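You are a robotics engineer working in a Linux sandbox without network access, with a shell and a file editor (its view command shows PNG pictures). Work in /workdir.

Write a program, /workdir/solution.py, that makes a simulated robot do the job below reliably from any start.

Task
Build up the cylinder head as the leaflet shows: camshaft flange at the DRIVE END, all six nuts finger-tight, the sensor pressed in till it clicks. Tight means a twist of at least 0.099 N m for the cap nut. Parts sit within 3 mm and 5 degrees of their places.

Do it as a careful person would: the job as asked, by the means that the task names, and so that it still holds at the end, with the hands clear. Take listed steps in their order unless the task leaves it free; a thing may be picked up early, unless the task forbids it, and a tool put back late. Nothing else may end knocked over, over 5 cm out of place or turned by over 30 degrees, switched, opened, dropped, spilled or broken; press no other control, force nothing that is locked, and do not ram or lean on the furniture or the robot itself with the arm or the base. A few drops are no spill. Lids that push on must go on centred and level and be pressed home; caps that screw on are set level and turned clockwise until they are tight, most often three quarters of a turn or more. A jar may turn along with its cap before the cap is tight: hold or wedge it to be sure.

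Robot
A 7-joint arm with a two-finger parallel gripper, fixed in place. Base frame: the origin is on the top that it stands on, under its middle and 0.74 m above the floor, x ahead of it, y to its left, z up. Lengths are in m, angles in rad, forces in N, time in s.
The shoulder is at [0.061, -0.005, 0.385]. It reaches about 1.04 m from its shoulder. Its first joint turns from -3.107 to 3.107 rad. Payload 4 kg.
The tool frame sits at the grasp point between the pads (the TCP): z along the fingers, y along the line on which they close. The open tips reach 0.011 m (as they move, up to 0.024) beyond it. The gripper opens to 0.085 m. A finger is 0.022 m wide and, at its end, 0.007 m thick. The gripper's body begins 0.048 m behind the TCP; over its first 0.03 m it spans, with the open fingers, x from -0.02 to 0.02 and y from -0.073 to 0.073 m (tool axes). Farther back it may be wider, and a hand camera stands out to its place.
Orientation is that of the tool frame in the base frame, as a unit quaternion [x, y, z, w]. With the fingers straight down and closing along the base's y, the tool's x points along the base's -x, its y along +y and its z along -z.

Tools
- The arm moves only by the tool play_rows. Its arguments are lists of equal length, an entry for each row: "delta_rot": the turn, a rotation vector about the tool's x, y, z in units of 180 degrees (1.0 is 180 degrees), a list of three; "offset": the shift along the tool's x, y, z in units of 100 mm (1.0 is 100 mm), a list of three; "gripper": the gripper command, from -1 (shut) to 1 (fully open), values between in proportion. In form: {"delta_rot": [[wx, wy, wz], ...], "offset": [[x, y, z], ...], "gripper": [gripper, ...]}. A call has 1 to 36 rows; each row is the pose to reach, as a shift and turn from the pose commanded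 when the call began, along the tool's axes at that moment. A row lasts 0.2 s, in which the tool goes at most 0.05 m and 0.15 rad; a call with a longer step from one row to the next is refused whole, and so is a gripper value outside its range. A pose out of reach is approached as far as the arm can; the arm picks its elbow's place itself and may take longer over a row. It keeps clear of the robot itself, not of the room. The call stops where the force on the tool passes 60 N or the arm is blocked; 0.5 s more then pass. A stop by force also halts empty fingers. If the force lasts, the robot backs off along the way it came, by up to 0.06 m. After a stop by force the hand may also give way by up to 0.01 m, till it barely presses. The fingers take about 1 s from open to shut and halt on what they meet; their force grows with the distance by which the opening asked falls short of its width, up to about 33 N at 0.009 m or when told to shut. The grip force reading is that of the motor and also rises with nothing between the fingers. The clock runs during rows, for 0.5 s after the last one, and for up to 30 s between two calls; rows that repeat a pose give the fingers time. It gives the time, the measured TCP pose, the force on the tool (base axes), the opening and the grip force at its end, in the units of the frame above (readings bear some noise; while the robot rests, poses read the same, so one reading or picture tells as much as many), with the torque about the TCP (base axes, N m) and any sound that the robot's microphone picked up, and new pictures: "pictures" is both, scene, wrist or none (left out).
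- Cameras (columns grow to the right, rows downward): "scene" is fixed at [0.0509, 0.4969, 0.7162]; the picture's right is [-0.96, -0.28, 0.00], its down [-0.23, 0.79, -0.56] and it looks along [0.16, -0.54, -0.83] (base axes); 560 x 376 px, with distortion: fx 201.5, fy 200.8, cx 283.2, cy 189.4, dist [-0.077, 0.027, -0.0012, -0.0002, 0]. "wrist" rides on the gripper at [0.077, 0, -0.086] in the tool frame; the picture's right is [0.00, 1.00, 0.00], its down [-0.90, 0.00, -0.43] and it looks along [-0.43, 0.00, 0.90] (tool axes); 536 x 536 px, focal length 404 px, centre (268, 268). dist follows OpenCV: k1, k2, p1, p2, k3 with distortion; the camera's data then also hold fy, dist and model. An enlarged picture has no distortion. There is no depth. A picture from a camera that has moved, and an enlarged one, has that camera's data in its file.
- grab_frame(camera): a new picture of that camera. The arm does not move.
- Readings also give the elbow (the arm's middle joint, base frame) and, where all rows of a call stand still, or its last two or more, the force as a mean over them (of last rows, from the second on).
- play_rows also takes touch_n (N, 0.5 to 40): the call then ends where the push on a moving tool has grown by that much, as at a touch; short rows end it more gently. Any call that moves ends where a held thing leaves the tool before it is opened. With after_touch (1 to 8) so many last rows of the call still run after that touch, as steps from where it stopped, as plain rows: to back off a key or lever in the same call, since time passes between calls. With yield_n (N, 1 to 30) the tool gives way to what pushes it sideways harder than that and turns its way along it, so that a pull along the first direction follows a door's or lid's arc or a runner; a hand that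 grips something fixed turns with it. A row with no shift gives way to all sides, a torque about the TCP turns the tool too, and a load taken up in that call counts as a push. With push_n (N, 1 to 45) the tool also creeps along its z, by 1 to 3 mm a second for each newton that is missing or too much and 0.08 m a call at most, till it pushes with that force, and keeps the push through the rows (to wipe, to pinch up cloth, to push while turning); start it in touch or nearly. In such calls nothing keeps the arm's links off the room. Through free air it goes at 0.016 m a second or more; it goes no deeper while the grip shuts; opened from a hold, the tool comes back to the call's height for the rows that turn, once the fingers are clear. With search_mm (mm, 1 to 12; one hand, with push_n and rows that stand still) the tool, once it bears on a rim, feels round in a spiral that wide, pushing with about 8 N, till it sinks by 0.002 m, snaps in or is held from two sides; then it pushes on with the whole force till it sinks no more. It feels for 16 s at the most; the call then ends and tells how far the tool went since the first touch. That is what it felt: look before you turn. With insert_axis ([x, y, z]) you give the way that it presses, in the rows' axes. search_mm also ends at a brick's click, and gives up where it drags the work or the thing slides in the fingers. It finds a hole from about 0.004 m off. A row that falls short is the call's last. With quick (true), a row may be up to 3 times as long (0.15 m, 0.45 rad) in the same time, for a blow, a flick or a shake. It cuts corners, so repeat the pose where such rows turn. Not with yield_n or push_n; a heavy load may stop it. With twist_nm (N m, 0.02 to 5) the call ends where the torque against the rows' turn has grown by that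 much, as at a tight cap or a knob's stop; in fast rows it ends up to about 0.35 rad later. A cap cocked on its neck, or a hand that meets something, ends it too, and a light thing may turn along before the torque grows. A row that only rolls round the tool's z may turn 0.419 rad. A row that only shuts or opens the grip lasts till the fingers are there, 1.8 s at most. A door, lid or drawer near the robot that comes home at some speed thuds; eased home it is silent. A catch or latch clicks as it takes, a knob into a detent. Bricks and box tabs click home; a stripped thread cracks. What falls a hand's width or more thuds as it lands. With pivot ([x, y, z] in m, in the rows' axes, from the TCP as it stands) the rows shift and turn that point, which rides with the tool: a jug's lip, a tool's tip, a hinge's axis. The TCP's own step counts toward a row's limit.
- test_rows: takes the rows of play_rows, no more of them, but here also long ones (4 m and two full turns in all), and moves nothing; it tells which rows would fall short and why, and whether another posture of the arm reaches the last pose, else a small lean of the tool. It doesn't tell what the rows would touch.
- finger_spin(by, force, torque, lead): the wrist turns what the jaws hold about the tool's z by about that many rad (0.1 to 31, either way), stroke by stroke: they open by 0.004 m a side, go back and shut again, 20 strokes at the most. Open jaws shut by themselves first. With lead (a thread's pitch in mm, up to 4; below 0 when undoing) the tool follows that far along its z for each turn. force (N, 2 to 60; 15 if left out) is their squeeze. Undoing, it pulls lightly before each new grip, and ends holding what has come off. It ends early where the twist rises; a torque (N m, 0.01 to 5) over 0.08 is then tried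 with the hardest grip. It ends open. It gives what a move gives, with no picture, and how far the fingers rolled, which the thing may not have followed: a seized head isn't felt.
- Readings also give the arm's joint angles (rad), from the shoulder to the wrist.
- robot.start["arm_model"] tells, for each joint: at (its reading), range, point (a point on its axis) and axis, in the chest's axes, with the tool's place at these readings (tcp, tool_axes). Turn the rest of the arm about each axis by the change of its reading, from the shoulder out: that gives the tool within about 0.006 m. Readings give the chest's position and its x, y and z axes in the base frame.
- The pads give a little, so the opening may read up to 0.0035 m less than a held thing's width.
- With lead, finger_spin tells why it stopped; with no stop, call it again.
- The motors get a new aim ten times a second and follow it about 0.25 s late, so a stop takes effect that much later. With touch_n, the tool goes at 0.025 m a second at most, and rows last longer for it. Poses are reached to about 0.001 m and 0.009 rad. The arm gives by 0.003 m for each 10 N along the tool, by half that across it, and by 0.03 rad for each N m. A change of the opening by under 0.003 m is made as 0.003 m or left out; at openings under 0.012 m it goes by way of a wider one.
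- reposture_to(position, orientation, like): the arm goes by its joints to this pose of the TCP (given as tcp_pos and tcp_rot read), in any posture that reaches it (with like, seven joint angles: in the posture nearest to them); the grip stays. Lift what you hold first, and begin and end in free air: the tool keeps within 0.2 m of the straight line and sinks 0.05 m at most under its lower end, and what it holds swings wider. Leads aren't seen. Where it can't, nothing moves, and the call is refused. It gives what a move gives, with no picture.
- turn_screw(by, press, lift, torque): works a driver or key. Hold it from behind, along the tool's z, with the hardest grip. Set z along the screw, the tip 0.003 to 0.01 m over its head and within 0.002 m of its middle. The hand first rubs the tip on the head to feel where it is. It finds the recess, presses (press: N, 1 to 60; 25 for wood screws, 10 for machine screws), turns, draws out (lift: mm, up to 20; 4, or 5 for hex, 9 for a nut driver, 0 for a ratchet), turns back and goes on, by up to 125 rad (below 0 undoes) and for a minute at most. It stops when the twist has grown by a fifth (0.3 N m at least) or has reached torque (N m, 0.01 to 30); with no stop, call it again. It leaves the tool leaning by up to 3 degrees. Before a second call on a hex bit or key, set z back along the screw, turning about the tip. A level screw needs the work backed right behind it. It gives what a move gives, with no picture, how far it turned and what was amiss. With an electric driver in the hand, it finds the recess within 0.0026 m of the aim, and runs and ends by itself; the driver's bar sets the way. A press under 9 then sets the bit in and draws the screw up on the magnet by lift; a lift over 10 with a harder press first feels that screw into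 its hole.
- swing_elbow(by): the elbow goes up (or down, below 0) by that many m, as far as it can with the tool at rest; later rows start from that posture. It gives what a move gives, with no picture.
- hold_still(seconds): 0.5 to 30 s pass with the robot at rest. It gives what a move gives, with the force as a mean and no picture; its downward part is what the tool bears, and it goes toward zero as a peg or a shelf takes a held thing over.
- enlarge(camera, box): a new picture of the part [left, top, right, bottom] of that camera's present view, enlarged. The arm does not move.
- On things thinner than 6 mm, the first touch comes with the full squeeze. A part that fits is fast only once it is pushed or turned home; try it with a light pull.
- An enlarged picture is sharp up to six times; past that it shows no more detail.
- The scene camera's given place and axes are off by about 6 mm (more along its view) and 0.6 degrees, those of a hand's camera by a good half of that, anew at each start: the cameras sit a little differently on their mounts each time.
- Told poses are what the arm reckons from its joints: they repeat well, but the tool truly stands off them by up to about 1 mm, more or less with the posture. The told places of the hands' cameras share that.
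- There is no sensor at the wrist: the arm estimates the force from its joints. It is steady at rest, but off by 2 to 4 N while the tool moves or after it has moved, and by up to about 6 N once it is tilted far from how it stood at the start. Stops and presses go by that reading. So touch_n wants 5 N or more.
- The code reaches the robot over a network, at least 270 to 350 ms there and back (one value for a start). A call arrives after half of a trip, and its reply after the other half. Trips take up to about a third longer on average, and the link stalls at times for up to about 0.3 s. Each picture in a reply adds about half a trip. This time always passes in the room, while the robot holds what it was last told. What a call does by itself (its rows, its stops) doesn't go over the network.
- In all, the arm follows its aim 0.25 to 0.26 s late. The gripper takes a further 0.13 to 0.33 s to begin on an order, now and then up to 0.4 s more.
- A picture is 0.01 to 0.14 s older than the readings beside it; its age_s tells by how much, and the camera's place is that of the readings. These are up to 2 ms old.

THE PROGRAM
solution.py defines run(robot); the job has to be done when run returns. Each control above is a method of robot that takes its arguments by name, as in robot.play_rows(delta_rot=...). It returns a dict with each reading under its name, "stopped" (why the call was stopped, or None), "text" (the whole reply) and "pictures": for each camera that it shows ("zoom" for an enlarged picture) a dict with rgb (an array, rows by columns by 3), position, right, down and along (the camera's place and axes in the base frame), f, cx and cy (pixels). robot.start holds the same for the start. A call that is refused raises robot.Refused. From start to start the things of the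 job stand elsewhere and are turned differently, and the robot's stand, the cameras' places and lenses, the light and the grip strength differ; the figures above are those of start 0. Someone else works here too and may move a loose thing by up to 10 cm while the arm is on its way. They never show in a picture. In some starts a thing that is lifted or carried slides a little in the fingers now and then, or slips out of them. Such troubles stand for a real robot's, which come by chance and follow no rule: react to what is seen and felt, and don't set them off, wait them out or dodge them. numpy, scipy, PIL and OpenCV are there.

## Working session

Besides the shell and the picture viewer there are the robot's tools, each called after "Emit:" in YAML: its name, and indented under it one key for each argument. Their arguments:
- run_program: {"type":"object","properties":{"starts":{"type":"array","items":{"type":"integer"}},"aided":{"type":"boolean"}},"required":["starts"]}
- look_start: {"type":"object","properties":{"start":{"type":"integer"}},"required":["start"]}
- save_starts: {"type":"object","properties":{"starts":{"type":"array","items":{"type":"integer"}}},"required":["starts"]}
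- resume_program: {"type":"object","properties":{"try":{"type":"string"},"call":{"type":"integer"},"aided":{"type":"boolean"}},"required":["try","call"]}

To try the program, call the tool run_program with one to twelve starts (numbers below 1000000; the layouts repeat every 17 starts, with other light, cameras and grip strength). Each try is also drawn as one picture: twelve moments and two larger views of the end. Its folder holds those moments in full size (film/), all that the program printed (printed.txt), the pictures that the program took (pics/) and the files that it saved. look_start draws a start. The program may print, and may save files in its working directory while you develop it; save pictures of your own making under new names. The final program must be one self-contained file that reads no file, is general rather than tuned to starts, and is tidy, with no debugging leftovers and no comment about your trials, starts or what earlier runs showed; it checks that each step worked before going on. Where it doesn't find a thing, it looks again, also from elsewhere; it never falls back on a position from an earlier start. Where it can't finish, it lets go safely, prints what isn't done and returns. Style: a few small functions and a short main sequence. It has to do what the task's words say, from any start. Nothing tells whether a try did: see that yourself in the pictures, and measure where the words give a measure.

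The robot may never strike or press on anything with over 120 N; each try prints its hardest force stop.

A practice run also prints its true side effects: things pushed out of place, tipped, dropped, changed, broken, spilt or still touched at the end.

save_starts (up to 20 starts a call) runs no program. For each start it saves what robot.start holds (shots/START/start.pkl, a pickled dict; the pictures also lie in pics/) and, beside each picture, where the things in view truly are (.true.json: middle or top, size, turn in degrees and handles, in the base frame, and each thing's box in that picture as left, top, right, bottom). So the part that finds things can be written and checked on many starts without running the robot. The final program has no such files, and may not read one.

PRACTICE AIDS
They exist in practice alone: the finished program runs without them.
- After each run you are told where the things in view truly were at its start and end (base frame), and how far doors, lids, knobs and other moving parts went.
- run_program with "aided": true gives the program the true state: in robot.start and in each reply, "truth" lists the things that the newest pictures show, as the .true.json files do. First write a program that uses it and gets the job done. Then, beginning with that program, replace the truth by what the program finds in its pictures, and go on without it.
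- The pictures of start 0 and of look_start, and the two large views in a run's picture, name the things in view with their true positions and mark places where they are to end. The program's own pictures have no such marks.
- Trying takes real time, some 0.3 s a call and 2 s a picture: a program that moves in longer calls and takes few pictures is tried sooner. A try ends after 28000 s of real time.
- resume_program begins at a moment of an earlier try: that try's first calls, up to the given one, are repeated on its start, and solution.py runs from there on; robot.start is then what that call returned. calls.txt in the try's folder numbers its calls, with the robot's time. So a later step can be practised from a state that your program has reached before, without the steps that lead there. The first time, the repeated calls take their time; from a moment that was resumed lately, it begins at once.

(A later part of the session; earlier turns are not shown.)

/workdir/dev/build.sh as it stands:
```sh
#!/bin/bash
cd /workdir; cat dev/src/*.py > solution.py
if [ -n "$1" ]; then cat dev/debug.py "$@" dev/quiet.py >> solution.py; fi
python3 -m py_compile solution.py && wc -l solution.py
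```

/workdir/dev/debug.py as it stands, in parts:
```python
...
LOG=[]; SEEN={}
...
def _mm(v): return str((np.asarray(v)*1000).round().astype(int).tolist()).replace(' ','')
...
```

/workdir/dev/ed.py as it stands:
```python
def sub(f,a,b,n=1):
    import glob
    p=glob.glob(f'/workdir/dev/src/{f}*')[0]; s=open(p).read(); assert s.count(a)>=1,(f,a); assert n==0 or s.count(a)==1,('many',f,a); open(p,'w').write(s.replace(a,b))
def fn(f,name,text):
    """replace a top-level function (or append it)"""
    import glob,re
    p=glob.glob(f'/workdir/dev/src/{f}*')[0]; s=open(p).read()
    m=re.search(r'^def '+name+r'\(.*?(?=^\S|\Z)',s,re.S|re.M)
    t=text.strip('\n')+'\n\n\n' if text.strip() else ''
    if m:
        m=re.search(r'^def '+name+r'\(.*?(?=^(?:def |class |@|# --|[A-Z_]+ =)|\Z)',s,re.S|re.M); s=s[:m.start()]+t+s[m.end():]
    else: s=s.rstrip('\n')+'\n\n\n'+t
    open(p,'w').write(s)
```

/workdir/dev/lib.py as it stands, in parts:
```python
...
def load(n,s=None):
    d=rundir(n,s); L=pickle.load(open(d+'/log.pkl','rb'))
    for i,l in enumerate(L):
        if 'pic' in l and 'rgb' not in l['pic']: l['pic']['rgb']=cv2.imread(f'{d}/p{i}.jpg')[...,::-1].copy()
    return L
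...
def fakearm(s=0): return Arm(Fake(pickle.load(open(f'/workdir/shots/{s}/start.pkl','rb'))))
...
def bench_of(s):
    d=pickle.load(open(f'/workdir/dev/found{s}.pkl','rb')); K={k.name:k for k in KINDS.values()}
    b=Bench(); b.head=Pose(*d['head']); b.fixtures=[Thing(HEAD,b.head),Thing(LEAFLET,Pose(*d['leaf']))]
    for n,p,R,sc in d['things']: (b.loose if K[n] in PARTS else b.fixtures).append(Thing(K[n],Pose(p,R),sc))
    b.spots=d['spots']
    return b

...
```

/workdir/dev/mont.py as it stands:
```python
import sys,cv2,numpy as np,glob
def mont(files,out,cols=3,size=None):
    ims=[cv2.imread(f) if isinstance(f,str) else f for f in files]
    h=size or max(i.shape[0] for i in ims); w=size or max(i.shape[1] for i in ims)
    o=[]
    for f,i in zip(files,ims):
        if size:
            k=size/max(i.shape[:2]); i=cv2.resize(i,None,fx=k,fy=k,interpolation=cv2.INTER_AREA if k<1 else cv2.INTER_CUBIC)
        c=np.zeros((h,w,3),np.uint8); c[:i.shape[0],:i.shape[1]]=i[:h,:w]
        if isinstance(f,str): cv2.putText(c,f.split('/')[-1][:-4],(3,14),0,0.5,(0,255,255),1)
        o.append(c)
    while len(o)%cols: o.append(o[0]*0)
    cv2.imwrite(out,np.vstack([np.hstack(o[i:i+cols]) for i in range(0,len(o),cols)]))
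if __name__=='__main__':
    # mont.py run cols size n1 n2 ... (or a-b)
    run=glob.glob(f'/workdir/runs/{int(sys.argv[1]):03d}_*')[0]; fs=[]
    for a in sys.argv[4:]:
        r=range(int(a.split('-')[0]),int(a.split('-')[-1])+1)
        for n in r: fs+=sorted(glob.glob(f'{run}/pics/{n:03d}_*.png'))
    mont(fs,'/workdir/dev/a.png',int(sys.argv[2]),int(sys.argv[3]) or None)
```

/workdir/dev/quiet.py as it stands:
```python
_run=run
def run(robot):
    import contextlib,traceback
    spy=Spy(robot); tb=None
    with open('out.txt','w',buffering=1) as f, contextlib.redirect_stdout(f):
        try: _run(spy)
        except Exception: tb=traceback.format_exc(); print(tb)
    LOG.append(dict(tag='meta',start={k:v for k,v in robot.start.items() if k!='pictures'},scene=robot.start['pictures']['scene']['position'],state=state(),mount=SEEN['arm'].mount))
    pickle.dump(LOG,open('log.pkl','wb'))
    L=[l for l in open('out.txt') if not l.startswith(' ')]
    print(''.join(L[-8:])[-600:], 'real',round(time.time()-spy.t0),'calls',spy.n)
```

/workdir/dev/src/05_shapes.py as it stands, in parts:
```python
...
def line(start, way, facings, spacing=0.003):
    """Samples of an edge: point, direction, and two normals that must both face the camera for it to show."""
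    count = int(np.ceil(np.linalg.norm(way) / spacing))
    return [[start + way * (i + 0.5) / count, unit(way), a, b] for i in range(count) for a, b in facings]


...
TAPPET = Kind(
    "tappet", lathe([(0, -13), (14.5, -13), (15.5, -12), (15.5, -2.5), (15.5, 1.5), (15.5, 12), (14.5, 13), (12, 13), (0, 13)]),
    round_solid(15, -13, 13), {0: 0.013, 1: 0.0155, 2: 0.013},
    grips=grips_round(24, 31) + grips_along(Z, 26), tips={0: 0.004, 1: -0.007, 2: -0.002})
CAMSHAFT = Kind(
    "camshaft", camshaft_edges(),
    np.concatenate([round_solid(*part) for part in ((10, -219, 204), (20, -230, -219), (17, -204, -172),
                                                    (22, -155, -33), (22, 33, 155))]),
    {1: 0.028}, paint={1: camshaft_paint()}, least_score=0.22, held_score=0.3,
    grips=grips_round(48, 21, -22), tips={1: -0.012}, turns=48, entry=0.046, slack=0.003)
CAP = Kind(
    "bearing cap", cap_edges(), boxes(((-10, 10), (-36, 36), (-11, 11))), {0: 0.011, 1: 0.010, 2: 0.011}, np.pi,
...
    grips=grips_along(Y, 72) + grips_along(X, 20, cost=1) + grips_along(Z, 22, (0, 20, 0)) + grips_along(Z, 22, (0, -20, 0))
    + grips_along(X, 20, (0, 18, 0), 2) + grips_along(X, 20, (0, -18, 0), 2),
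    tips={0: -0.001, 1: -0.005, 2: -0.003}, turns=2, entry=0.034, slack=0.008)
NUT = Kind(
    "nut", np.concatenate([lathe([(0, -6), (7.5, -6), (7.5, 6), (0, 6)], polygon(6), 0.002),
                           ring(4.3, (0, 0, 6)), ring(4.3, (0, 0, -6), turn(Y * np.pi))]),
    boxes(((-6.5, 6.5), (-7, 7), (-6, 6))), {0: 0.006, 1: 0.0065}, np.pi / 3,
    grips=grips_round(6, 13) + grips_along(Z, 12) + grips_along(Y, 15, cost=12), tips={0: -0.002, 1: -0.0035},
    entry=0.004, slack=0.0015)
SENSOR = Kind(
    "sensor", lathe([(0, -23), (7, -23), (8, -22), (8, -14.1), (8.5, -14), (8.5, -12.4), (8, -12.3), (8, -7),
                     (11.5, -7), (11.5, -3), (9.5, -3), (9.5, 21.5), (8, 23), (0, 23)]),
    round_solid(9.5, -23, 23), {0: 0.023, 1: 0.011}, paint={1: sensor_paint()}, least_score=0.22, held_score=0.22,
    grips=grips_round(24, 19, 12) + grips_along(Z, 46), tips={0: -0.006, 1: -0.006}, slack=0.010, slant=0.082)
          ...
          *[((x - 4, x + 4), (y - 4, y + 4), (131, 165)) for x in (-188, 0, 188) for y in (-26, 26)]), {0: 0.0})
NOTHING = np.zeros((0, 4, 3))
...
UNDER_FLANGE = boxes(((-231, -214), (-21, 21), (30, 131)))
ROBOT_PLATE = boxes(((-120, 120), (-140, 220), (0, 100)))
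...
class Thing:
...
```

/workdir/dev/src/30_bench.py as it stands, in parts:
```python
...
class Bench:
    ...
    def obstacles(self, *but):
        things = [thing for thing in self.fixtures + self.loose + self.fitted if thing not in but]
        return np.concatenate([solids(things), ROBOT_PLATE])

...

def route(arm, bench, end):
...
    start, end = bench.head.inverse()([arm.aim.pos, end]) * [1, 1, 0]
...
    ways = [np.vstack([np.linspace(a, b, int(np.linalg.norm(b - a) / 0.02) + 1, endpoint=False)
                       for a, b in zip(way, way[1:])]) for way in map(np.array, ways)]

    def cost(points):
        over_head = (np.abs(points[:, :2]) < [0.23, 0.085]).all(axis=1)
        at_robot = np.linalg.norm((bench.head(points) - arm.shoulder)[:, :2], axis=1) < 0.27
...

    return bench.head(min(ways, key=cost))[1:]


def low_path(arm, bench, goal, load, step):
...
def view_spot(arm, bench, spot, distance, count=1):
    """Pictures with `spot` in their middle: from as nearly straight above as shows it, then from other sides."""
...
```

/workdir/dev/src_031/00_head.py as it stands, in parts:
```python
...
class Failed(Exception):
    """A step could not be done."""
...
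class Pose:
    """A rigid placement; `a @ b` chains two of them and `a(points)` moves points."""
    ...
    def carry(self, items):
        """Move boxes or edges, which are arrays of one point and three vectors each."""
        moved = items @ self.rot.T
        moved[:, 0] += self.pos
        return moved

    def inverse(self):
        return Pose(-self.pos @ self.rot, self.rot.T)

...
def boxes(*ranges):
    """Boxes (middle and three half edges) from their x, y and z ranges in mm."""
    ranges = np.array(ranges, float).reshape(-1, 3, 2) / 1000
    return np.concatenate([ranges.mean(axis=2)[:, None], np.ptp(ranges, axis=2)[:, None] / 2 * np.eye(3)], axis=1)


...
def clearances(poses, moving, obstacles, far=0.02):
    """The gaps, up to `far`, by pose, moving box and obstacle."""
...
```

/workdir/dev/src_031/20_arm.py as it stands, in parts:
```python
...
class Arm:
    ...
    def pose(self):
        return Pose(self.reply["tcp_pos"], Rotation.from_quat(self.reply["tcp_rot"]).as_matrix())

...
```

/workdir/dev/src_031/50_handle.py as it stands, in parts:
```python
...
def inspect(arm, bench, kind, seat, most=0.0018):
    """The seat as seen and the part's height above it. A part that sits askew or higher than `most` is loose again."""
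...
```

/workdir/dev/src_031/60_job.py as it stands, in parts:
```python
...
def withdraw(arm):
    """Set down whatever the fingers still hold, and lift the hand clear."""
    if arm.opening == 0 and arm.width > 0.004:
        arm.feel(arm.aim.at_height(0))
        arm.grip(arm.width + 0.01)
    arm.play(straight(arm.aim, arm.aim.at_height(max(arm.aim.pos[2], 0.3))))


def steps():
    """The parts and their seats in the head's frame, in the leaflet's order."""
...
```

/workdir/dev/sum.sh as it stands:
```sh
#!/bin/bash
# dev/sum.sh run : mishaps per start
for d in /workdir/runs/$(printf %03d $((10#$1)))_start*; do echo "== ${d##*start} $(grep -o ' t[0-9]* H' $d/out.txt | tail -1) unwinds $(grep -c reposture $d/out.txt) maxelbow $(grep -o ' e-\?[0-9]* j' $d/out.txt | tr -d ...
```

```bash
cd /workdir && cp -r dev/src dev/src_031 && cat > /tmp/e.py <<'E'
exec(open('/workdir/dev/ed.py').read())
sub('05','''{0: 0.011, 1: 0.010, 2: 0.011}, np.pi,
''','''{0: 0.011, 1: 0.010, 2: 0.011}, np.pi,
    least_score=0.5,
''')
fn('30','route','''
def route(arm, bench, end):
    """Points on a way to `end` that keeps over the bare bench, where a dropped part is easily taken again."""
    start, end = bench.head.inverse()([arm.aim.pos, end]) * [1, 1, 0]
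    ways = [[start, end]] + [[start, *corner, [end[0], y, 0], end] for y in (-0.19, -0.15, -0.115, 0.12, 0.16)
                             for corner in ([], [[0.27 * np.sign(start[0]), y, 0]],
                                            [[0.27 * np.sign(start[0]), y, 0] for y in (start[1], y)])]
    ways = [np.vstack([np.linspace(a, b, int(np.linalg.norm(b - a) / 0.02) + 1, endpoint=False)
                       for a, b in zip(way, way[1:])]) for way in map(np.array, ways)]

    def cost(points):
        over_head = (np.abs(points[:, :2]) < [0.23, 0.085]).all(axis=1)
        at_robot = np.linalg.norm((bench.head(points) - arm.shoulder)[:, :2], axis=1) < 0.27
        room = clearances([bench.head @ Pose(point) for point in points], SMALL_PART, bench.obstacles()).min(axis=(1, 2))
        return (1 + 5 * over_head + 6 * at_robot + 2 * (points[:, 1] < -0.17) + 150 * (0.02 - room.clip(0))).sum()

    return bench.head(min(ways, key=cost))[1:]
''')
sub('05','NOTHING = np.zeros((0, 4, 3))\n','NOTHING = np.zeros((0, 4, 3))\nSMALL_PART = boxes(((-10, 10), (-10, 10), (0, 30)))\n')
E
python3 /tmp/e.py && cat > /tmp/r.py <<'E'
exec(open('/workdir/dev/lib.py').read())
import time
ims=[]
for s in (0,1,2,3,6,12):
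    b=bench_of(s); arm=fakearm(s); H=b.head.inverse()
    im=np.full((300,600,3),255,np.uint8); px=lambda p:(int(300+p[0]*480),int(160-p[1]*480))
    for bx in H.carry(b.obstacles()):
        c=[bx[0]+i*bx[1]+j*bx[2] for i,j in((1,1),(1,-1),(-1,-1),(-1,1))]
        cv2.polylines(im,[np.array([px(p) for p in c])],True,(120,120,120),1)
    cv2.line(im,px([-.63,-.245]),px([.63,-.245]),(0,0,0),1)
    t0=time.time()
    for kind,seat in steps():
        t=[t for t in b.loose if t.kind is kind][0]; b.loose.remove(t)
        arm.aim=t.pose; pts=H(np.vstack([t.pose.pos,route(arm,b,(b.head@seat).pos)]))
        cv2.polylines(im,[np.array([px(p) for p in pts])],False,{TAPPET:(255,0,0),CAMSHAFT:(0,0,0),CAP:(0,160,0),NUT:(0,0,255),SENSOR:(200,0,200)}[kind],1,cv2.LINE_AA)
        b.fitted.append(Thing(kind,b.head@seat))
    print(time.time()-t0)
    ims.append(im)
cv2.imwrite('/workdir/dev/a.png',np.vstack([np.hstack(ims[i:i+2]) for i in (0,2,4)]))
E
export OMP_NUM_THREADS=1 OPENBLAS_NUM_THREADS=1; python3 /tmp/r.py
```

```text
0.1551656723022461
0.14744019508361816
0.15413737297058105
0.1445615291595459
0.15101075172424316
0.16058731079101562
```

View /workdir/dev/a.png

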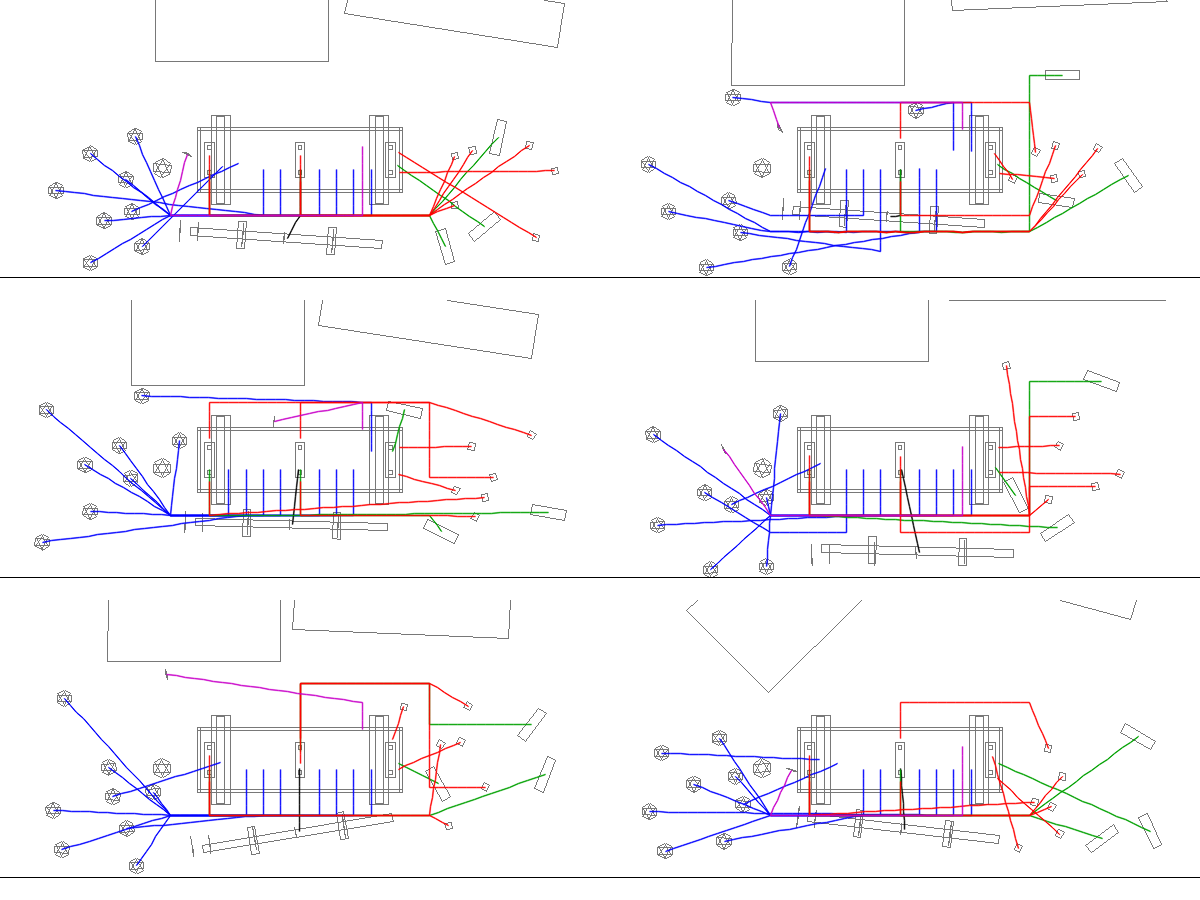

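```bash
cd /workdir && python3 - <<'E'
import pickle,glob
L=pickle.load(open(glob.glob('/workdir/runs/012_start3')[0]+'/log.pkl','rb'))
for l in L:
    if l.get('truth'):
        print(type(l['truth'])); t=l['truth']; print(t[:2] if isinstance(t,list) else {k:v[:2] for k,v in t.items()}); break
E
cat > dev/stress.py <<'E'
# ---- development only: let go of parts on purpose to exercise the recovery
_SR=np.random.default_rng(); DROP=dict(row=None,n=0); CHANCE={'tappet':0.5,'bearing cap':0.8,'nut':0.65,'sensor':0.9,'camshaft':0.3}
_Spy=Spy
class Spy(_Spy):
    def __getattr__(s,name):
        f=_Spy.__getattr__(s,name)
        if name!='play_rows': return f
        def g(**kw):
            k=DROP['row']
            if k is None or 'touch_n' in kw or len(kw['gripper'])<6: return f(**kw)
            DROP['row']=None; n=len(kw['gripper']); k=3+int(k*(n-5))
            kw={a:b[:k+2] for a,b in kw.items()}; w=min(1,(s.last['width']+0.03)/0.0425-1)
            kw['gripper'][k-1:]=[w]*len(kw['gripper'][k-1:])
            f(**kw); r=dict(f(delta_rot=[[0,0,0]],offset=[[0,0,0]],gripper=[-1.0]))
            print(f'DROP {DROP["kind"]} row {k}/{n}',_mm(SEEN['bench'].head.inverse()(r['tcp_pos'])))
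            r['stopped']='the held thing left the tool'; r['text']+='\nthe held thing left the tool'; DROP['n']+=1
            return r
        return g
_carry=carry
def carry(arm,bench,kind,move,goal):
    DROP['kind']=kind.name
    DROP['row']=_SR.random()**0.9 if DROP['n']==0 and _SR.random()<CHANCE[kind.name] else None
    try: _carry(arm,bench,kind,move,goal)
    finally: DROP['row']=None
def true_strays(bench,kind,since):
    out={}
    for l in LOG[since:]:
        for t in l.get('truth') or []:
            p=np.array(t['centre'])
            if t['name'] in {'tappet':['bucket tappet'],'nut':['cap nut'],'sensor':['camshaft sensor']}.get(kind.name,[kind.name]):
                if not any(o.kind is kind and np.linalg.norm(o.pose.pos-p)<0.015 for o in bench.loose+bench.fitted): out[tuple(np.round(p,2))]=t
    return list(out.values())
_search=search
def search(arm,bench,kind,last=None):
    DROP['searches']+=1; n=len(LOG)
    if DROP['searches']>6 or last is None and DROP['wide']>0: raise Failed('gave up searching')
    DROP['wide']+=last is None
    _search(arm,bench,kind,last)
    DROP['strays']=true_strays(bench,kind,n)
    print(' strays',[(_mm(bench.head.inverse()(t['centre'])),round(t.get('tilt',0))) for t in DROP['strays']])
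_fit_part=fit_part
def fit_part(arm,bench,kind,seat):
    DROP.update(n=0,searches=0,wide=0,strays=[]); n=len(LOG)
    if kind is NUT and any(abs(x-bench.head.inverse()(seat.pos)[0])<0.01 for x in DROP.get('nocap',[])): return
    try:
        _fit_part(arm,bench,kind,seat)
        if DROP['n']: print('RECOVERED',kind.name,bench.mishaps)
    except Failed as e:
        print('GAVEUP',kind.name,e,[(_mm(bench.head.inverse()(t['centre'])),round(t.get('tilt',0))) for t in DROP['strays']],'pics',n,len(LOG))
        if kind is CAMSHAFT: raise
        if kind is CAP: DROP.setdefault('nocap',[]).append(bench.head.inverse()(seat.pos)[0])
        withdraw(arm)
        for t in DROP['strays'][-1:]:
            with suppress(Mishap): view_spot(arm,bench,np.array(t['centre']),0.28,3)
        bench.fitted.append(Thing(kind,seat))
def screw_down(arm,bench,seat):
    inspect(arm, bench, NUT, seat, 0.0101)
E
dev/build.sh dev/stress.py
```

```text
<class 'list'>
[{'name': 'bucket tappet', 'centre': [0.554, -0.235, 0.013], 'size': [0.031, 0.031, 0.026], 'yaw': -45.0, 'tilt': 0, 'foot_top_z': [0.0, 0.026]}, {'name': 'bucket tappet', 'centre': [0.403, -0.119, 0.016], 'size': [0.031, 0.031, 0.026], 'yaw': 8.0, 'tilt': 0, 'foot_top_z': [0.003, 0.029]}]
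1827 solution.py
```

Emit:
run_program:
  starts: [68,70]
  aided: true

```text
start 68: the program ran to its end; ended at 1408 s after 638 calls; force stops 0; side effects: none; picture: runs/032_start68/film.png
truly, at the start (base frame, m): bucket tappet middle [0.505, -0.169, 0.016], turned -159.0 degrees; bucket tappet middle [0.389, -0.349, 0.013], turned -80.0 degrees; bucket tappet middle [0.433, -0.189, 0.016], turned -93.0 degrees; bucket tappet middle [0.312, -0.278, 0.016], turned -126.0 degrees; bucket tappet middle [0.276, -0.183, 0.016], turned 174.0 degrees; bucket tappet middle [0.54, -0.277, 0.013], turned 99.0 degrees; bucket tappet middle [0.366, -0.203, 0.016], turned 55.0 degrees; bucket tappet middle [0.452, -0.247, 0.016], turned 88.0 degrees; camshaft middle [0.487, 0.122, 0.034], turned 86.0 degrees; bearing cap middle [0.505, 0.463, 0.014], turned -74.0 degrees; bearing cap middle [0.279, 0.572, 0.014], turned -102.0 degrees; bearing cap middle [0.464, 0.544, 0.014], turned 39.0 degrees; cap nut middle [0.419, 0.482, 0.009], turned -143.0 degrees; cap nut middle [0.317, 0.483, 0.009], turned -24.0 degrees; cap nut middle [0.306, 0.519, 0.009], turned 104.0 degrees; cap nut middle [0.295, 0.638, 0.006], turned -93.0 degrees
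truly, at the end (base frame, m): bucket tappet middle [0.325, 0.2, 0.092], turned 41.0 degrees; bucket tappet middle [0.325, 0.272, 0.092], turned 131.0 degrees; bucket tappet middle [0.325, 0.236, 0.092], turned -114.0 degrees; bucket tappet middle [0.325, 0.308, 0.092], turned -171.0 degrees; camshaft middle [0.325, 0.147, 0.131], turned 90.0 degrees; bearing cap middle [0.325, 0.348, 0.142], turned 90.0 degrees; bearing cap middle [0.325, 0.16, 0.142], turned -90.0 degrees; bearing cap middle [0.325, -0.028, 0.142], turned 90.0 degrees; cap nut middle [0.351, 0.16, 0.166], turned 171.0 degrees; cap nut middle [0.351, -0.028, 0.166], turned -135.0 degrees; cap nut middle [0.299, -0.028, 0.166], turned -25.0 degrees; cap nut middle [0.351, 0.348, 0.166], turned -105.0 degrees; cap nut middle [0.387, -0.253, 0.01], turned -144.0 degrees; camshaft sensor middle [0.279, 0.29, 0.102], turned -26.0 degrees; cylinder head leaflet middle [0.031, 0.478, 0.133], turned 82.0 degrees; camshaft rest middle [0.487, 0.132, 0.019], turned 86.0 degrees
the nut slipped out of the fingers; trying again
RECOVERED nut 1
GAVEUP nut gave up searching [('[-418,-56,10]', 90)] pics 137 145
DROP sensor row 8/14 [-364,-52,81]
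the sensor slipped out of the fingers; trying again
the sensor did not come up with the fingers; trying again
RECOVERED sensor 2
The cylinder head is built up.
 real 1038 calls 638

start 70: the program ran to its end; ended at 2221 s after 967 calls; force stops 0; side effects: cam cap on the floor; picture: runs/032_start70/film.png
truly, at the start (base frame, m): bucket tappet middle [0.313, -0.142, 0.016], turned 110.0 degrees; bucket tappet middle [0.245, -0.166, 0.016], turned -172.0 degrees; bucket tappet middle [0.382, -0.226, 0.016], turned 163.0 degrees; bucket tappet middle [0.141, -0.119, 0.013], turned 46.0 degrees; bucket tappet middle [0.446, -0.327, 0.013], turned 39.0 degrees; bucket tappet middle [0.285, -0.238, 0.016], turned 20.0 degrees; bucket tappet middle [0.172, -0.318, 0.013], turned -23.0 degrees; camshaft middle [0.409, 0.182, 0.034], turned 89.0 degrees; bearing cap middle [0.384, 0.729, 0.011], turned -10.0 degrees; bearing cap middle [0.423, 0.504, 0.014], turned 154.0 degrees; bearing cap middle [0.17, 0.428, 0.011], turned 167.0 degrees; cap nut middle [0.393, 0.575, 0.009], turned -180.0 degrees; cap nut middle [0.311, 0.613, 0.009], turned -13.0 degrees; cap nut middle [0.353, 0.595, 0.009], turned -138.0 degrees; cap nut middle [0.223, 0.693, 0.006], turned -173.0 degrees; camshaft sensor middle [0.194, 0.156, 0.011], turned -36.0 degrees
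truly, at the end (base frame, m): bucket tappet middle [0.274, 0.286, 0.092], turned 97.0 degrees; bucket tappet middle [0.275, 0.098, 0.092], turned 167.0 degrees; bucket tappet middle [0.275, 0.17, 0.092], turned -123.0 degrees; bucket tappet middle [0.275, 0.358, 0.092], turned 134.0 degrees; bucket tappet middle [0.275, 0.134, 0.092], turned 129.0 degrees; bucket tappet middle [0.275, 0.25, 0.092], turned 154.0 degrees; bucket tappet middle [0.275, 0.322, 0.092], turned -166.0 degrees; bucket tappet middle [0.275, 0.062, 0.092], turned 114.0 degrees; camshaft middle [0.275, 0.197, 0.131], turned 90.0 degrees; bearing cap middle [0.275, 0.21, 0.142], turned 90.0 degrees; bearing cap middle [0.275, 0.022, 0.142], turned 90.0 degrees; cap nut middle [0.301, 0.022, 0.166], turned -75.0 degrees; cap nut middle [0.301, 0.21, 0.166], turned 140.0 degrees; cap nut middle [0.249, 0.21, 0.166], turned 171.0 degrees; cap nut middle [0.435, 0.05, 0.013], turned -24.0 degrees; cap nut middle [0.249, 0.022, 0.166], turned -60.0 degrees
the sensor is not where it was; trying again
there is no room to take the sensor; trying again
there is no room to take the sensor; trying again
there is no room to take the sensor; trying again
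there is no room to take the sensor; trying again
there is no room to take the sensor; trying again
GAVEUP sensor gave up searching [] pics 232 280
The cylinder head is built up.
 real 1640 calls 967
```

```bash
cd /workdir && N=70 W=120 dev/sum.sh 32 | grep -v "slipped out"
```

```text
== 68  t1407 H unwinds 0 maxelbow 20
63:DROP tappet row 12/18 [-113,-73,160]
94:RECOVERED tappet 1
209:DROP tappet row 25/35 [-381,-117,79]
241:RECOVERED tappet 2
319:DROP bearing cap row 14/26 [-54,-114,150]
422:RECOVERED bearing cap 1
434:DROP bearing cap row 10/24 [247,-95,150]
467:RECOVERED bearing cap 1
517:DROP nut row 25/29 [-187,-53,213]
536:the nut is not where it was; trying again
553:the nut is not where it was; trying again
570:the nut is not where it was; trying again
600:the nut is not where it was; trying again
633:RECOVERED nut 5
665:DROP nut row 9/14 [236,-48,197]
726:RECOVERED nut 1
746:GAVEUP nut gave up searching [('[-418,-56,10]', 90)] pics 137 145
776:DROP sensor row 8/14 [-364,-52,81]
831:the sensor did not come up with the fingers; trying again
894:RECOVERED sensor 2
895:The cylinder head is built up.
== 70  t2221 H unwinds 3 maxelbow 26
64:DROP tappet row 12/21 [-135,-114,120]
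126:reposture_to was refused: it found no way there; nothing moved; putting it down
138:the tappet was let go on the way; trying again
148:reposture_to was refused: it found no way there; nothing moved; trying again
171:the tappet is not where it was; trying again
210:RECOVERED tappet 4
276:DROP tappet row 13/23 [-1,-116,118]
352:RECOVERED tappet 1
374:DROP tappet row 11/28 [-260,-29,90]
472:RECOVERED tappet 2
484:DROP tappet row 25/36 [65,100,151]
502:the tappet is not where it was; trying again
578:RECOVERED tappet 2
598:DROP camshaft row 8/15 [-30,-61,211]
640:RECOVERED camshaft 1
671:DROP bearing cap row 19/26 [-188,-106,200]
703:RECOVERED bearing cap 1
723:GAVEUP bearing cap gave up searching [('[-136,-261,-729]', 180)] pics 129 137
736:DROP nut row 11/15 [0,-64,213]
800:the nut shows differently at each look; trying again
834:the nut shows differently at each look; trying again
891:RECOVERED nut 3
903:DROP nut row 3/20 [300,68,79]
975:the nut is not where it was; trying again
994:the nut is not where it was; trying again
1040:RECOVERED nut 4
1052:DROP nut row 18/25 [-187,-115,151]
1138:RECOVERED nut 1
1150:DROP nut row 13/21 [-166,-114,122]
1171:the nut is not where it was; trying again
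1205:RECOVERED nut 2
1214:there is no room to take the sensor; trying again
1251:the sensor is not where it was; trying again
1271:there is no room to take the sensor; trying again
1292:there is no room to take the sensor; trying again
1321:there is no room to take the sensor; trying again
1343:there is no room to take the sensor; trying again
1364:there is no room to take the sensor; trying again
1366:GAVEUP sensor gave up searching [] pics 232 280
1368:The cylinder head is built up.
```

```bash
cd /workdir && sed -n '1205,1275p' runs/032_start70/out.txt | cut -c1-150 | sed 's/ j\[[^]]*\]//' | grep -v "pic "; echo ......; sed -n '105,150p' runs/032_start70/out.txt | cut -c1-230 | grep -v "pic "
```

```text
RECOVERED nut 2
  [850] g<travel  n19 t1879 H[20.8,88.6,166.9] L12 F[-1,1,2] w85.3 e6 
  [852] g<travel  n22 t1885 H[-24.1,94.7,181.5] L25 F[-1,-1,1] w85.3 e8 
  [854] g<travel  n28 t1892 H[-6.9,140.4,167.0] L12 F[1,1,0] w85.3 e-7 
 locate sensor q1 [-55,81,11] ax[-99,15,-8] s0.37 d[0,-1,-1,0,0,-15]
 find sensor:  q1 [-54,80,13] ax[-99,13,-8] s0.35
there is no room to take the sensor; trying again
  [856] g<fit_part  n2 t1902 H[-6.5,141.0,222.5] L11 F[2,-1,0] w85.3 e-6 
  [857] g<travel  n7 t1905 H[10.7,50.9,229.0] L26 F[-1,-1,0] w85.3 e-21 
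  [858] raise_elbow<travel swing_elbow [0.1,0.4,-0.5,2.2,-0.3,0.8,2.2] t1907 H[10.3,51.3,228.6] L26 F[0,-1,-1] w85.3 e-8 out of reach,
  [860] g<travel  n11 t1911 H[-24.5,96.2,203.5] L12 F[0,0,1] w85.3 e2 
  [862] g<travel  n6 t1914 H[56.4,136.7,202.9] L11 F[0,-2,0] w85.3 e2 
 find sensor:  q1 [-52,86,13] ax[-96,26,-8] s0.32
 find sensor: 
 strays []
  [864] g<travel  n5 t1924 H[22.1,95.7,167.5] L12 F[0,0,1] w85.3 e2 
  [866] g<travel  n13 t1928 H[-60.3,54.5,182.0] L26 F[0,-1,3] w85.3 e-10 
  [867] raise_elbow<travel swing_elbow [0.1,0.5,-0.4,2.3,-0.1,0.7,2.6] t1930 H[-60.2,54.7,181.9] L25 F[0,-1,2] w85.3 e-7 out of reach,
  [869] g<travel  n11 t1934 H[13.5,123.6,168.0] L12 F[2,-1,2] w85.3 e4 
 locate sensor q1 [-53,84,12] ax[-98,20,-8] s0.35 d[2,-1,-1,0,0,59]
 find sensor:  q1 [-53,85,12] ax[-98,19,-8] s0.36
 plan sensor q1 [-53,85,12] ax[-98,19,-8] s0.32 c58 w0 True False
  [871] g<travel  n14 t1949 H[-91.4,96.8,96.3] L21 F[1,0,2] w0.0 e1 
 locate sensor q1 [-53,85,12] ax[-98,19,-8] s0.33 d[0,0,0,1,5,0]
 find sensor:  q1 [-53,86,12] ax[-98,19,-8] s0.32
  [873] g<feel touch_n=8 n6 t1958 H[-91.0,96.5,40.8] L21 F[0,1,2] w0.0 e5 
  [874] g<feel touch_n=12 n12 t1963 H[26.5,96.9,41.1] L21 F[1,-1,1] w0.0 e-2 
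  [875] g<move  n2 t1964 H[27.1,96.1,96.6] L21 F[0,-1,-1] w0.0 e-2 
  [876] g<travel  n6 t1967 H[52.4,90.8,184.2] L13 F[1,-2,0] w85.3 e-6 
  [878] g<travel  n14 t1971 H[127.3,80.5,165.9] L12 F[0,-1,2] w85.3 e4 
  [880] g<travel  n8 t1974 H[107.8,136.1,167.1] L11 F[2,0,0] w85.3 e1 
 locate sensor q1 [86,77,12] ax[98,-19,-8] s0.03 d[8,34,0,9,-2,-3141]
 find sensor: 
the sensor is not where it was; trying again
  [882] g<fit_part  n2 t1979 H[107.8,135.4,222.9] L11 F[1,-1,-1] w85.3 e1 
  [883] g<travel  n10 t1982 H[133.9,52.2,229.3] L25 F[-2,-1,0] w85.3 e-11 
  [884] raise_elbow<travel swing_elbow [0.7,0.6,-0.2,1.8,-0.2,1.1,2.4] t1984 H[134.0,52.6,229.2] L25 F[-1,-1,0] w85.3 e-4 out of reach
  [886] g<travel  n7 t1986 H[-46.2,58.3,229.4] L25 F[2,-1,1] w85.3 e-2 
  [888] g<travel  n5 t1989 H[44.6,113.8,229.8] L26 F[1,-1,0] w85.3 e-4 
 find sensor:  q1 [-39,77,12] ax[-96,26,-8] s0.34
 find sensor: 
 strays []
  [890] g<travel  n5 t1998 H[-38.0,83.4,183.1] L13 F[0,-1,2] w85.3 e-2 
  [892] g<travel  n12 t2002 H[36.5,87.3,166.7] L11 F[1,-1,2] w85.3 e6 
  [894] g<travel  n10 t2006 H[-57.6,51.4,180.0] L26 F[1,-2,2] w85.3 e-9 
 locate sensor q1 [-40,76,13] ax[-95,31,-8] s0.41 d[1,-1,1,0,0,-55]
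 find sensor:  q1 [-40,76,13] ax[-94,33,-8] s0.41
there is no room to take the sensor; trying again
  [896] g<fit_part  n2 t2018 H[-57.8,51.1,236.3] L25 F[1,-2,0] w85.3 e-7 
  [897] g<travel  n4 t2019 H[25.8,47.2,229.2] L26 F[1,-1,1] w85.3 e-9 
  [898] raise_elbow<travel swing_elbow [0.2,0.4,-0.4,2.2,-0.3,0.8,2.3] t2021 H[25.3,47.0,229.4] L25 F[1,-2,1] w85.3 e-7 out of reach, 
......
  [77] g<travel  n19 t204 H[-286.9,-128.9,185.4] L0 F[0,-1,0] w85.3 e-12 j[0.6,0.7,1.7] 
  [78] raise_elbow<travel swing_elbow [-0.5,0.5,-0.4,2.1,0.4,0.6,2.0] t205 H[-287.0,-128.8,185.3] L0 F[-1,0,-1] w85.3 e-7 j[0.4,0.6,2.0] out of reach, approached as far as the arm can: row 1
  [80] g<travel  n11 t209 H[-266.0,-197.4,174.1] L12 F[0,0,-1] w85.3 e0 j[0.2,0.8,0.8] 
 locate tappet q1 [-324,-151,19] ax[0,100,0] s0.49 d[1,1,0,-2,0,-178]
 find tappet:  q1 [-324,-151,19] ax[-1,100,0] s0.49
 plan tappet q1 [-324,-151,19] ax[0,100,0] s0.00 c41 w31 True False
  [82] g<travel  n14 t216 H[-332.8,-141.8,89.4] L52 F[1,-1,1] w47.3 e-26 j[0.1,-0.3,1.1] 
  [83] raise_elbow<travel swing_elbow [-1.1,1.1,-0.1,2.4,1.2,-0.9,-0.2] t220 H[-332.7,-141.6,89.7] L52 F[1,-2,0] w47.3 e-5 j[1.2,-0.9,-0.2] out of reach, approached as far as the arm can: row 1
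 locate tappet q1 [-324,-151,19] ax[-1,100,0] s0.49 d[0,-1,-1,-2,0,15]
 find tappet:  q1 [-324,-151,19] ax[-1,100,0] s0.49
  [85] g<move  n1 t224 H[-332.7,-142.9,74.0] L52 F[0,-2,2] w47.3 e-5 j[1.2,-0.9,-0.2] 
  [86] g<feel touch_n=8 n4 t227 H[-334.3,-143.3,35.6] L52 F[-1,-1,6] w47.6 e-4 j[1.2,-0.9,-0.1] 
  [87] g<grip  n1 t229 H[-332.5,-143.4,33.8] L52 F[1,-2,1] w30.7 e-4 j[1.2,-0.9,-0.1] mean force: [0.19, -1.86, 3.32]
  [88] g<feel touch_n=25 n1 t230 H[-332.7,-143.4,42.2] L52 F[1,-1,-1] w30.7 e-4 j[1.2,-0.9,-0.1] 
  [89] g<travel  n14 t235 H[-353.5,-165.5,47.1] L45 F[-1,0,-1] w30.7 e12 j[2.5,-1.7,-2.8] 
  [90] raise_elbow<travel swing_elbow [-0.2,1.3,0.4,1.1,2.7,-1.6,-3.0] t236 H[-353.4,-165.2,46.8] L45 F[-1,0,-1] w30.7 e6 j[2.7,-1.6,-3.0] out of reach, approached as far as the arm can: row 1
  [91] g<unwind  n8 t239 H[-354.0,-164.5,334.2] L45 F[-1,0,-2] w30.7 e5 j[2.9,-2.1,-3.1] out of reach, approached as far as the arm can: row 8 (row 8: joint 6, 7 at its end (1 is at the shoulder); short by 0.026 m and 0.0 rad)
reposture_to was refused: it found no way there; nothing moved; putting it down
  [93] g<travel  n14 t244 H[-333.1,-186.2,47.0] L45 F[-2,-1,0] w30.7 e11 j[2.5,-1.7,-2.9] 
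  [94] raise_elbow<travel swing_elbow [-0.2,1.3,0.4,1.0,2.7,-1.6,-3.1] t245 H[-333.0,-186.5,47.1] L45 F[-1,-1,0] w30.7 e6 j[2.7,-1.6,-3.1] out of reach, approached as far as the arm can: row 1
  [95] g<unwind  n8 t248 H[-333.0,-184.3,316.4] L44 F[-1,-2,-2] w30.7 e6 j[2.8,-2.0,-3.1] out of reach, approached as far as the arm can: row 8 (row 8: joint 6, 7 at its end (1 is at the shoulder); short by 0.044 m and 0.0 rad)
  [97] g<travel  n13 t252 H[-359.8,-178.5,46.8] L45 F[0,-1,0] w30.7 e13 j[2.2,-1.7,-3.1] 
  [98] raise_elbow<travel swing_elbow [-0.3,1.4,0.7,1.2,2.2,-1.7,-3.1] t253 H[-359.5,-178.3,46.5] L45 F[0,-1,0] w30.7 e13 j[2.2,-1.7,-3.1] out of reach, approached as far as the arm can: row 1
  [99] raise_elbow<travel swing_elbow [-0.3,1.4,0.7,1.2,2.2,-1.7,-3.1] t254 H[-359.5,-178.3,46.6] L45 F[0,-1,0] w30.7 e13 j[2.2,-1.7,-3.1] out of reach, approached as far as the arm can: row 1
  [100] raise_elbow<travel swing_elbow [-0.3,1.4,0.7,1.2,2.2,-1.7,-3.1] t255 H[-359.5,-178.3,46.6] L45 F[0,-1,0] w30.7 e13 j[2.2,-1.7,-3.1] out of reach, approached as far as the arm can: row 1
  [101] g<unwind  n8 t257 H[-359.5,-177.6,258.8] L45 F[0,-1,-1] w30.7 e15 j[2.3,-2.1,-3.1] out of reach, approached as far as the arm can: row 6 (row 6: joint 6, 7 at its end (1 is at the shoulder); short by 0.017 m and 0.0 rad)
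  [103] g<feel touch_n=6 n26 t268 H[-359.7,-178.0,26.6] L45 F[-1,-1,2] w30.7 e15 j[2.1,-1.8,-3.0] stopped in row 25: the force on the tool changed by as much as was asked; the commanded pose now lies on the row's line, as far alon
  [104] g<grip  n1 t270 H[-359.7,-178.0,26.5] L45 F[0,-1,1] w40.9 e15 j[2.1,-1.8,-3.0] mean force: [-0.69, -0.91, 1.16]
  [105] g<move  n2 t271 H[-359.7,-177.9,81.7] L45 F[0,-1,0] w40.9 e15 j[2.2,-1.8,-3.0] 
the tappet was let go on the way; trying again
  [106] g<fit_part  n2 t272 H[-359.1,-177.6,136.7] L45 F[1,-2,-1] w40.9 e15 j[2.2,-1.9,-3.0] 
  [107] raise_elbow<fit_part swing_elbow [-0.2,1.2,0.8,1.2,2.3,-1.8,-3.1] t274 H[-359.2,-177.6,136.3] L45 F[0,-2,-1] w40.9 e14 j[2.3,-1.8,-3.1] out of reach, approached as far as the arm can: row 1
  [108] raise_elbow<fit_part swing_elbow [-0.2,1.2,0.8,1.2,2.3,-1.8,-3.1] t275 H[-359.1,-177.5,136.2] L45 F[0,-2,-1] w40.9 e14 j[2.3,-1.8,-3.1] out of reach, approached as far as the arm can: row 1
  [109] raise_elbow<fit_part swing_elbow [-0.2,1.2,0.8,1.2,2.3,-1.8,-3.1] t276 H[-359.1,-177.5,136.2] L45 F[0,-2,0] w40.9 e14 j[2.3,-1.8,-3.1] out of reach, approached as far as the arm can: row 1
  [110] g<travel  n10 t279 H[-274.6,-185.5,231.4] L13 F[0,-1,0] w85.3 e16 j[2.3,-0.7,-2.8] 
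  [111] raise_elbow<travel swing_elbow [0.5,0.4,0.8,2.1,2.6,-0.5,-3.0] t281 H[-274.1,-185.6,230.9] L13 F[1,-1,0] w85.3 e10 j[2.6,-0.5,-3.0] out of reach, approached as far as the arm can: row 1
  [112] raise_elbow<travel swing_elbow [0.5,0.4,0.8,2.1,2.6,-0.5,-3.0] t282 H[-274.3,-185.5,230.6] L13 F[1,-1,0] w85.3 e10 j[2.6,-0.5,-3.0] out of reach, approached as far as the arm can: row 1
  [113] raise_elbow<travel swing_elbow [0.5,0.4,0.8,2.1,2.6,-0.5,-3.0] t283 H[-274.3,-185.5,230.6] L13 F[1,-1,0] w85.3 e10 j[2.6,-0.5,-3.0] out of reach, approached as far as the arm can: row 1
  [114] g<unwind  n4 t285 H[-273.9,-185.2,361.1] L13 F[0,-1,-2] w85.3 e15 j[2.7,-1.0,-3.0] 
reposture_to was refused: it found no way there; nothing moved; trying again
  [116] g<fit_part  n2 t287 H[-273.2,-185.0,415.3] L13 F[0,-1,0] w85.3 e18 j[2.6,-1.2,-3.0] 
  [117] raise_elbow<fit_part swing_elbow [1.1,0.4,1.7,1.8,2.7,-1.2,-3.0] t288 H[-273.9,-185.9,415.1] L13 F[-1,-1,0] w85.3 e17 j[2.7,-1.2,-3.0] out of reach, approached as far as the arm can: row 1
```

```bash
cd /workdir && sed -n '1205,1275p' runs/032_start70/out.txt | grep "pic " | tr '\n' ' '; cat dev/show.py; grep -n -A14 "plan sensor.*w0 " runs/030_start19/out.txt | cut -c1-150 | sed 's/ j\[[^]]*\]//' | head -40
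```

```text
  [851] pic 232 view_spot   [853] pic 233 view_spot   [855] pic 234 view_spot   [859] pic 235 view_spot   [861] pic 236 view_spot   [863] pic 237 view_spot   [865] pic 238 view_spot   [868] pic 239 view_spot   [870] pic 240 view_spot   [872] pic 241 approach   [877] pic 242 view_spot   [879] pic 243 view_spot   [881] pic 244 view_spot   [885] pic 245 view_spot   [887] pic 246 view_spot   [889] pic 247 view_spot   [891] pic 248 view_spot   [893] pic 249 view_spot   [895] pic 250 view_spot   [899] pic 251 view_spot import sys,pickle,glob,cv2,numpy as np
sys.path.insert(0,'/workdir/dev')
from mont import mont
# show.py run[_start] cols size idx[-idx][:x,y,r] ...
a=sys.argv[1].split('_'); run=glob.glob(f'/workdir/runs/{int(a[0]):03d}_start'+(a[1] if len(a)>1 else '*'))[0]
ims=[]
for a in sys.argv[4:]:
    a,*crop=a.split(':')
    for n in range(int(a.split('-')[0]),int(a.split('-')[-1])+1):
        im=cv2.imread(f'{run}/p{n}.jpg')
        if crop:
            x,y,r=map(int,crop[0].split(',')); im=cv2.resize(np.pad(im,((r,r),(r,r),(0,0)))[y:y+2*r,x:x+2*r],(536,536),interpolation=cv2.INTER_CUBIC)
        im=(255*(im/255.)**0.8).astype(np.uint8); cv2.putText(im,str(n),(3,26),0,1,(0,255,255),2); ims.append(im)
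mont(ims,'/workdir/dev/a.png',int(sys.argv[2]),int(sys.argv[3]) or None)
850: plan sensor q1 c69 w0 True False
851-  [672] travel<approach  n16 t1773 H[-82.9,94.6,96.1] L21 F[1,0,0] w0.0 e4 
852-  [673] pic 93 approach
853- look sensor [np.float64(0.47), np.float64(0.46)] [ 0. -0. -0. -0. -0. -1.]
854-there is no room to take the sensor; trying again
855-  [674] fit_part<run  n2 t1782 H[-82.0,94.4,151.4] L21 F[0,1,-1] w0.0 e2 
856-  [675] travel<view_spot  n7 t1785 H[27.3,99.7,231.0] L13 F[0,-1,0] w85.0 e-1 
857-  [676] pic 94 view_spot
858-  [677] travel<view_spot  n7 t1788 H[-153.4,54.2,229.5] L25 F[0,0,0] w85.0 e2 
859-  [678] pic 95 view_spot
860-  [679] travel<view_spot  n7 t1791 H[-54.4,108.4,229.9] L26 F[1,0,1] w85.0 e-0 
861-  [680] pic 96 view_spot
862-  [681] travel<view_spot  n4 t1799 H[-62.0,54.8,181.6] L26 F[0,0,1] w85.0 e1 
863-  [682] pic 97 view_spot
864-  [683] travel<view_spot  n13 t1803 H[21.8,94.9,166.6] L11 F[0,-1,0] w85.0 e7 
--
869: plan sensor q1 c62 w0 True False
870-  [687] travel<approach  n10 t1821 H[-82.5,93.9,96.6] L18 F[1,0,1] w0.0 e-2 
871-  [688] pic 100 approach
872- look sensor [np.float64(0.45), np.float64(0.45)] [ 0. -0. -0.  1.  5. -0.]
873-  [689] feel<shove touch_n=8 n6 t1830 H[-81.8,92.8,40.8] L18 F[0,-1,0] w0.0 e5 
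874-  [690] feel<shove touch_n=12 n12 t1835 H[35.9,93.5,42.9] L18 F[0,-1,5] w0.0 e-6 
875-  [691] move<shove  n2 t1836 H[36.1,93.3,96.3] L18 F[0,0,0] w0.0 e-7 
876-  [692] travel<view_spot  n6 t1838 H[50.4,87.2,183.4] L12 F[0,0,-1] w85.3 e-11 
877-  [693] raise_elbow<travel swing_elbow [0.7,0.5,-0.3,2.2,-0.1,0.6,2.2] t1840 H[50.7,86.7,183.1] L12 F[2,-1,2] w85.3 e-5 out of rea
878-  [694] pic 101 view_spot
879-  [695] travel<view_spot  n14 t1845 H[126.7,75.8,166.4] L12 F[1,0,-1] w85.3 e6 
880-  [696] pic 102 view_spot
881-  [697] travel<view_spot  n8 t1848 H[107.6,131.2,166.6] L11 F[0,-1,-1] w85.3 e3 
882-  [698] pic 103 view_spot
883- look sensor [np.float64(0.55), np.float64(0.54)] [   3.   -5.   -0.    1.    5. -185.]
```

```bash
cd /workdir && python3 dev/show.py 32_70 3 400 232 240 241 246 248 250
```

```text
(no output)
```

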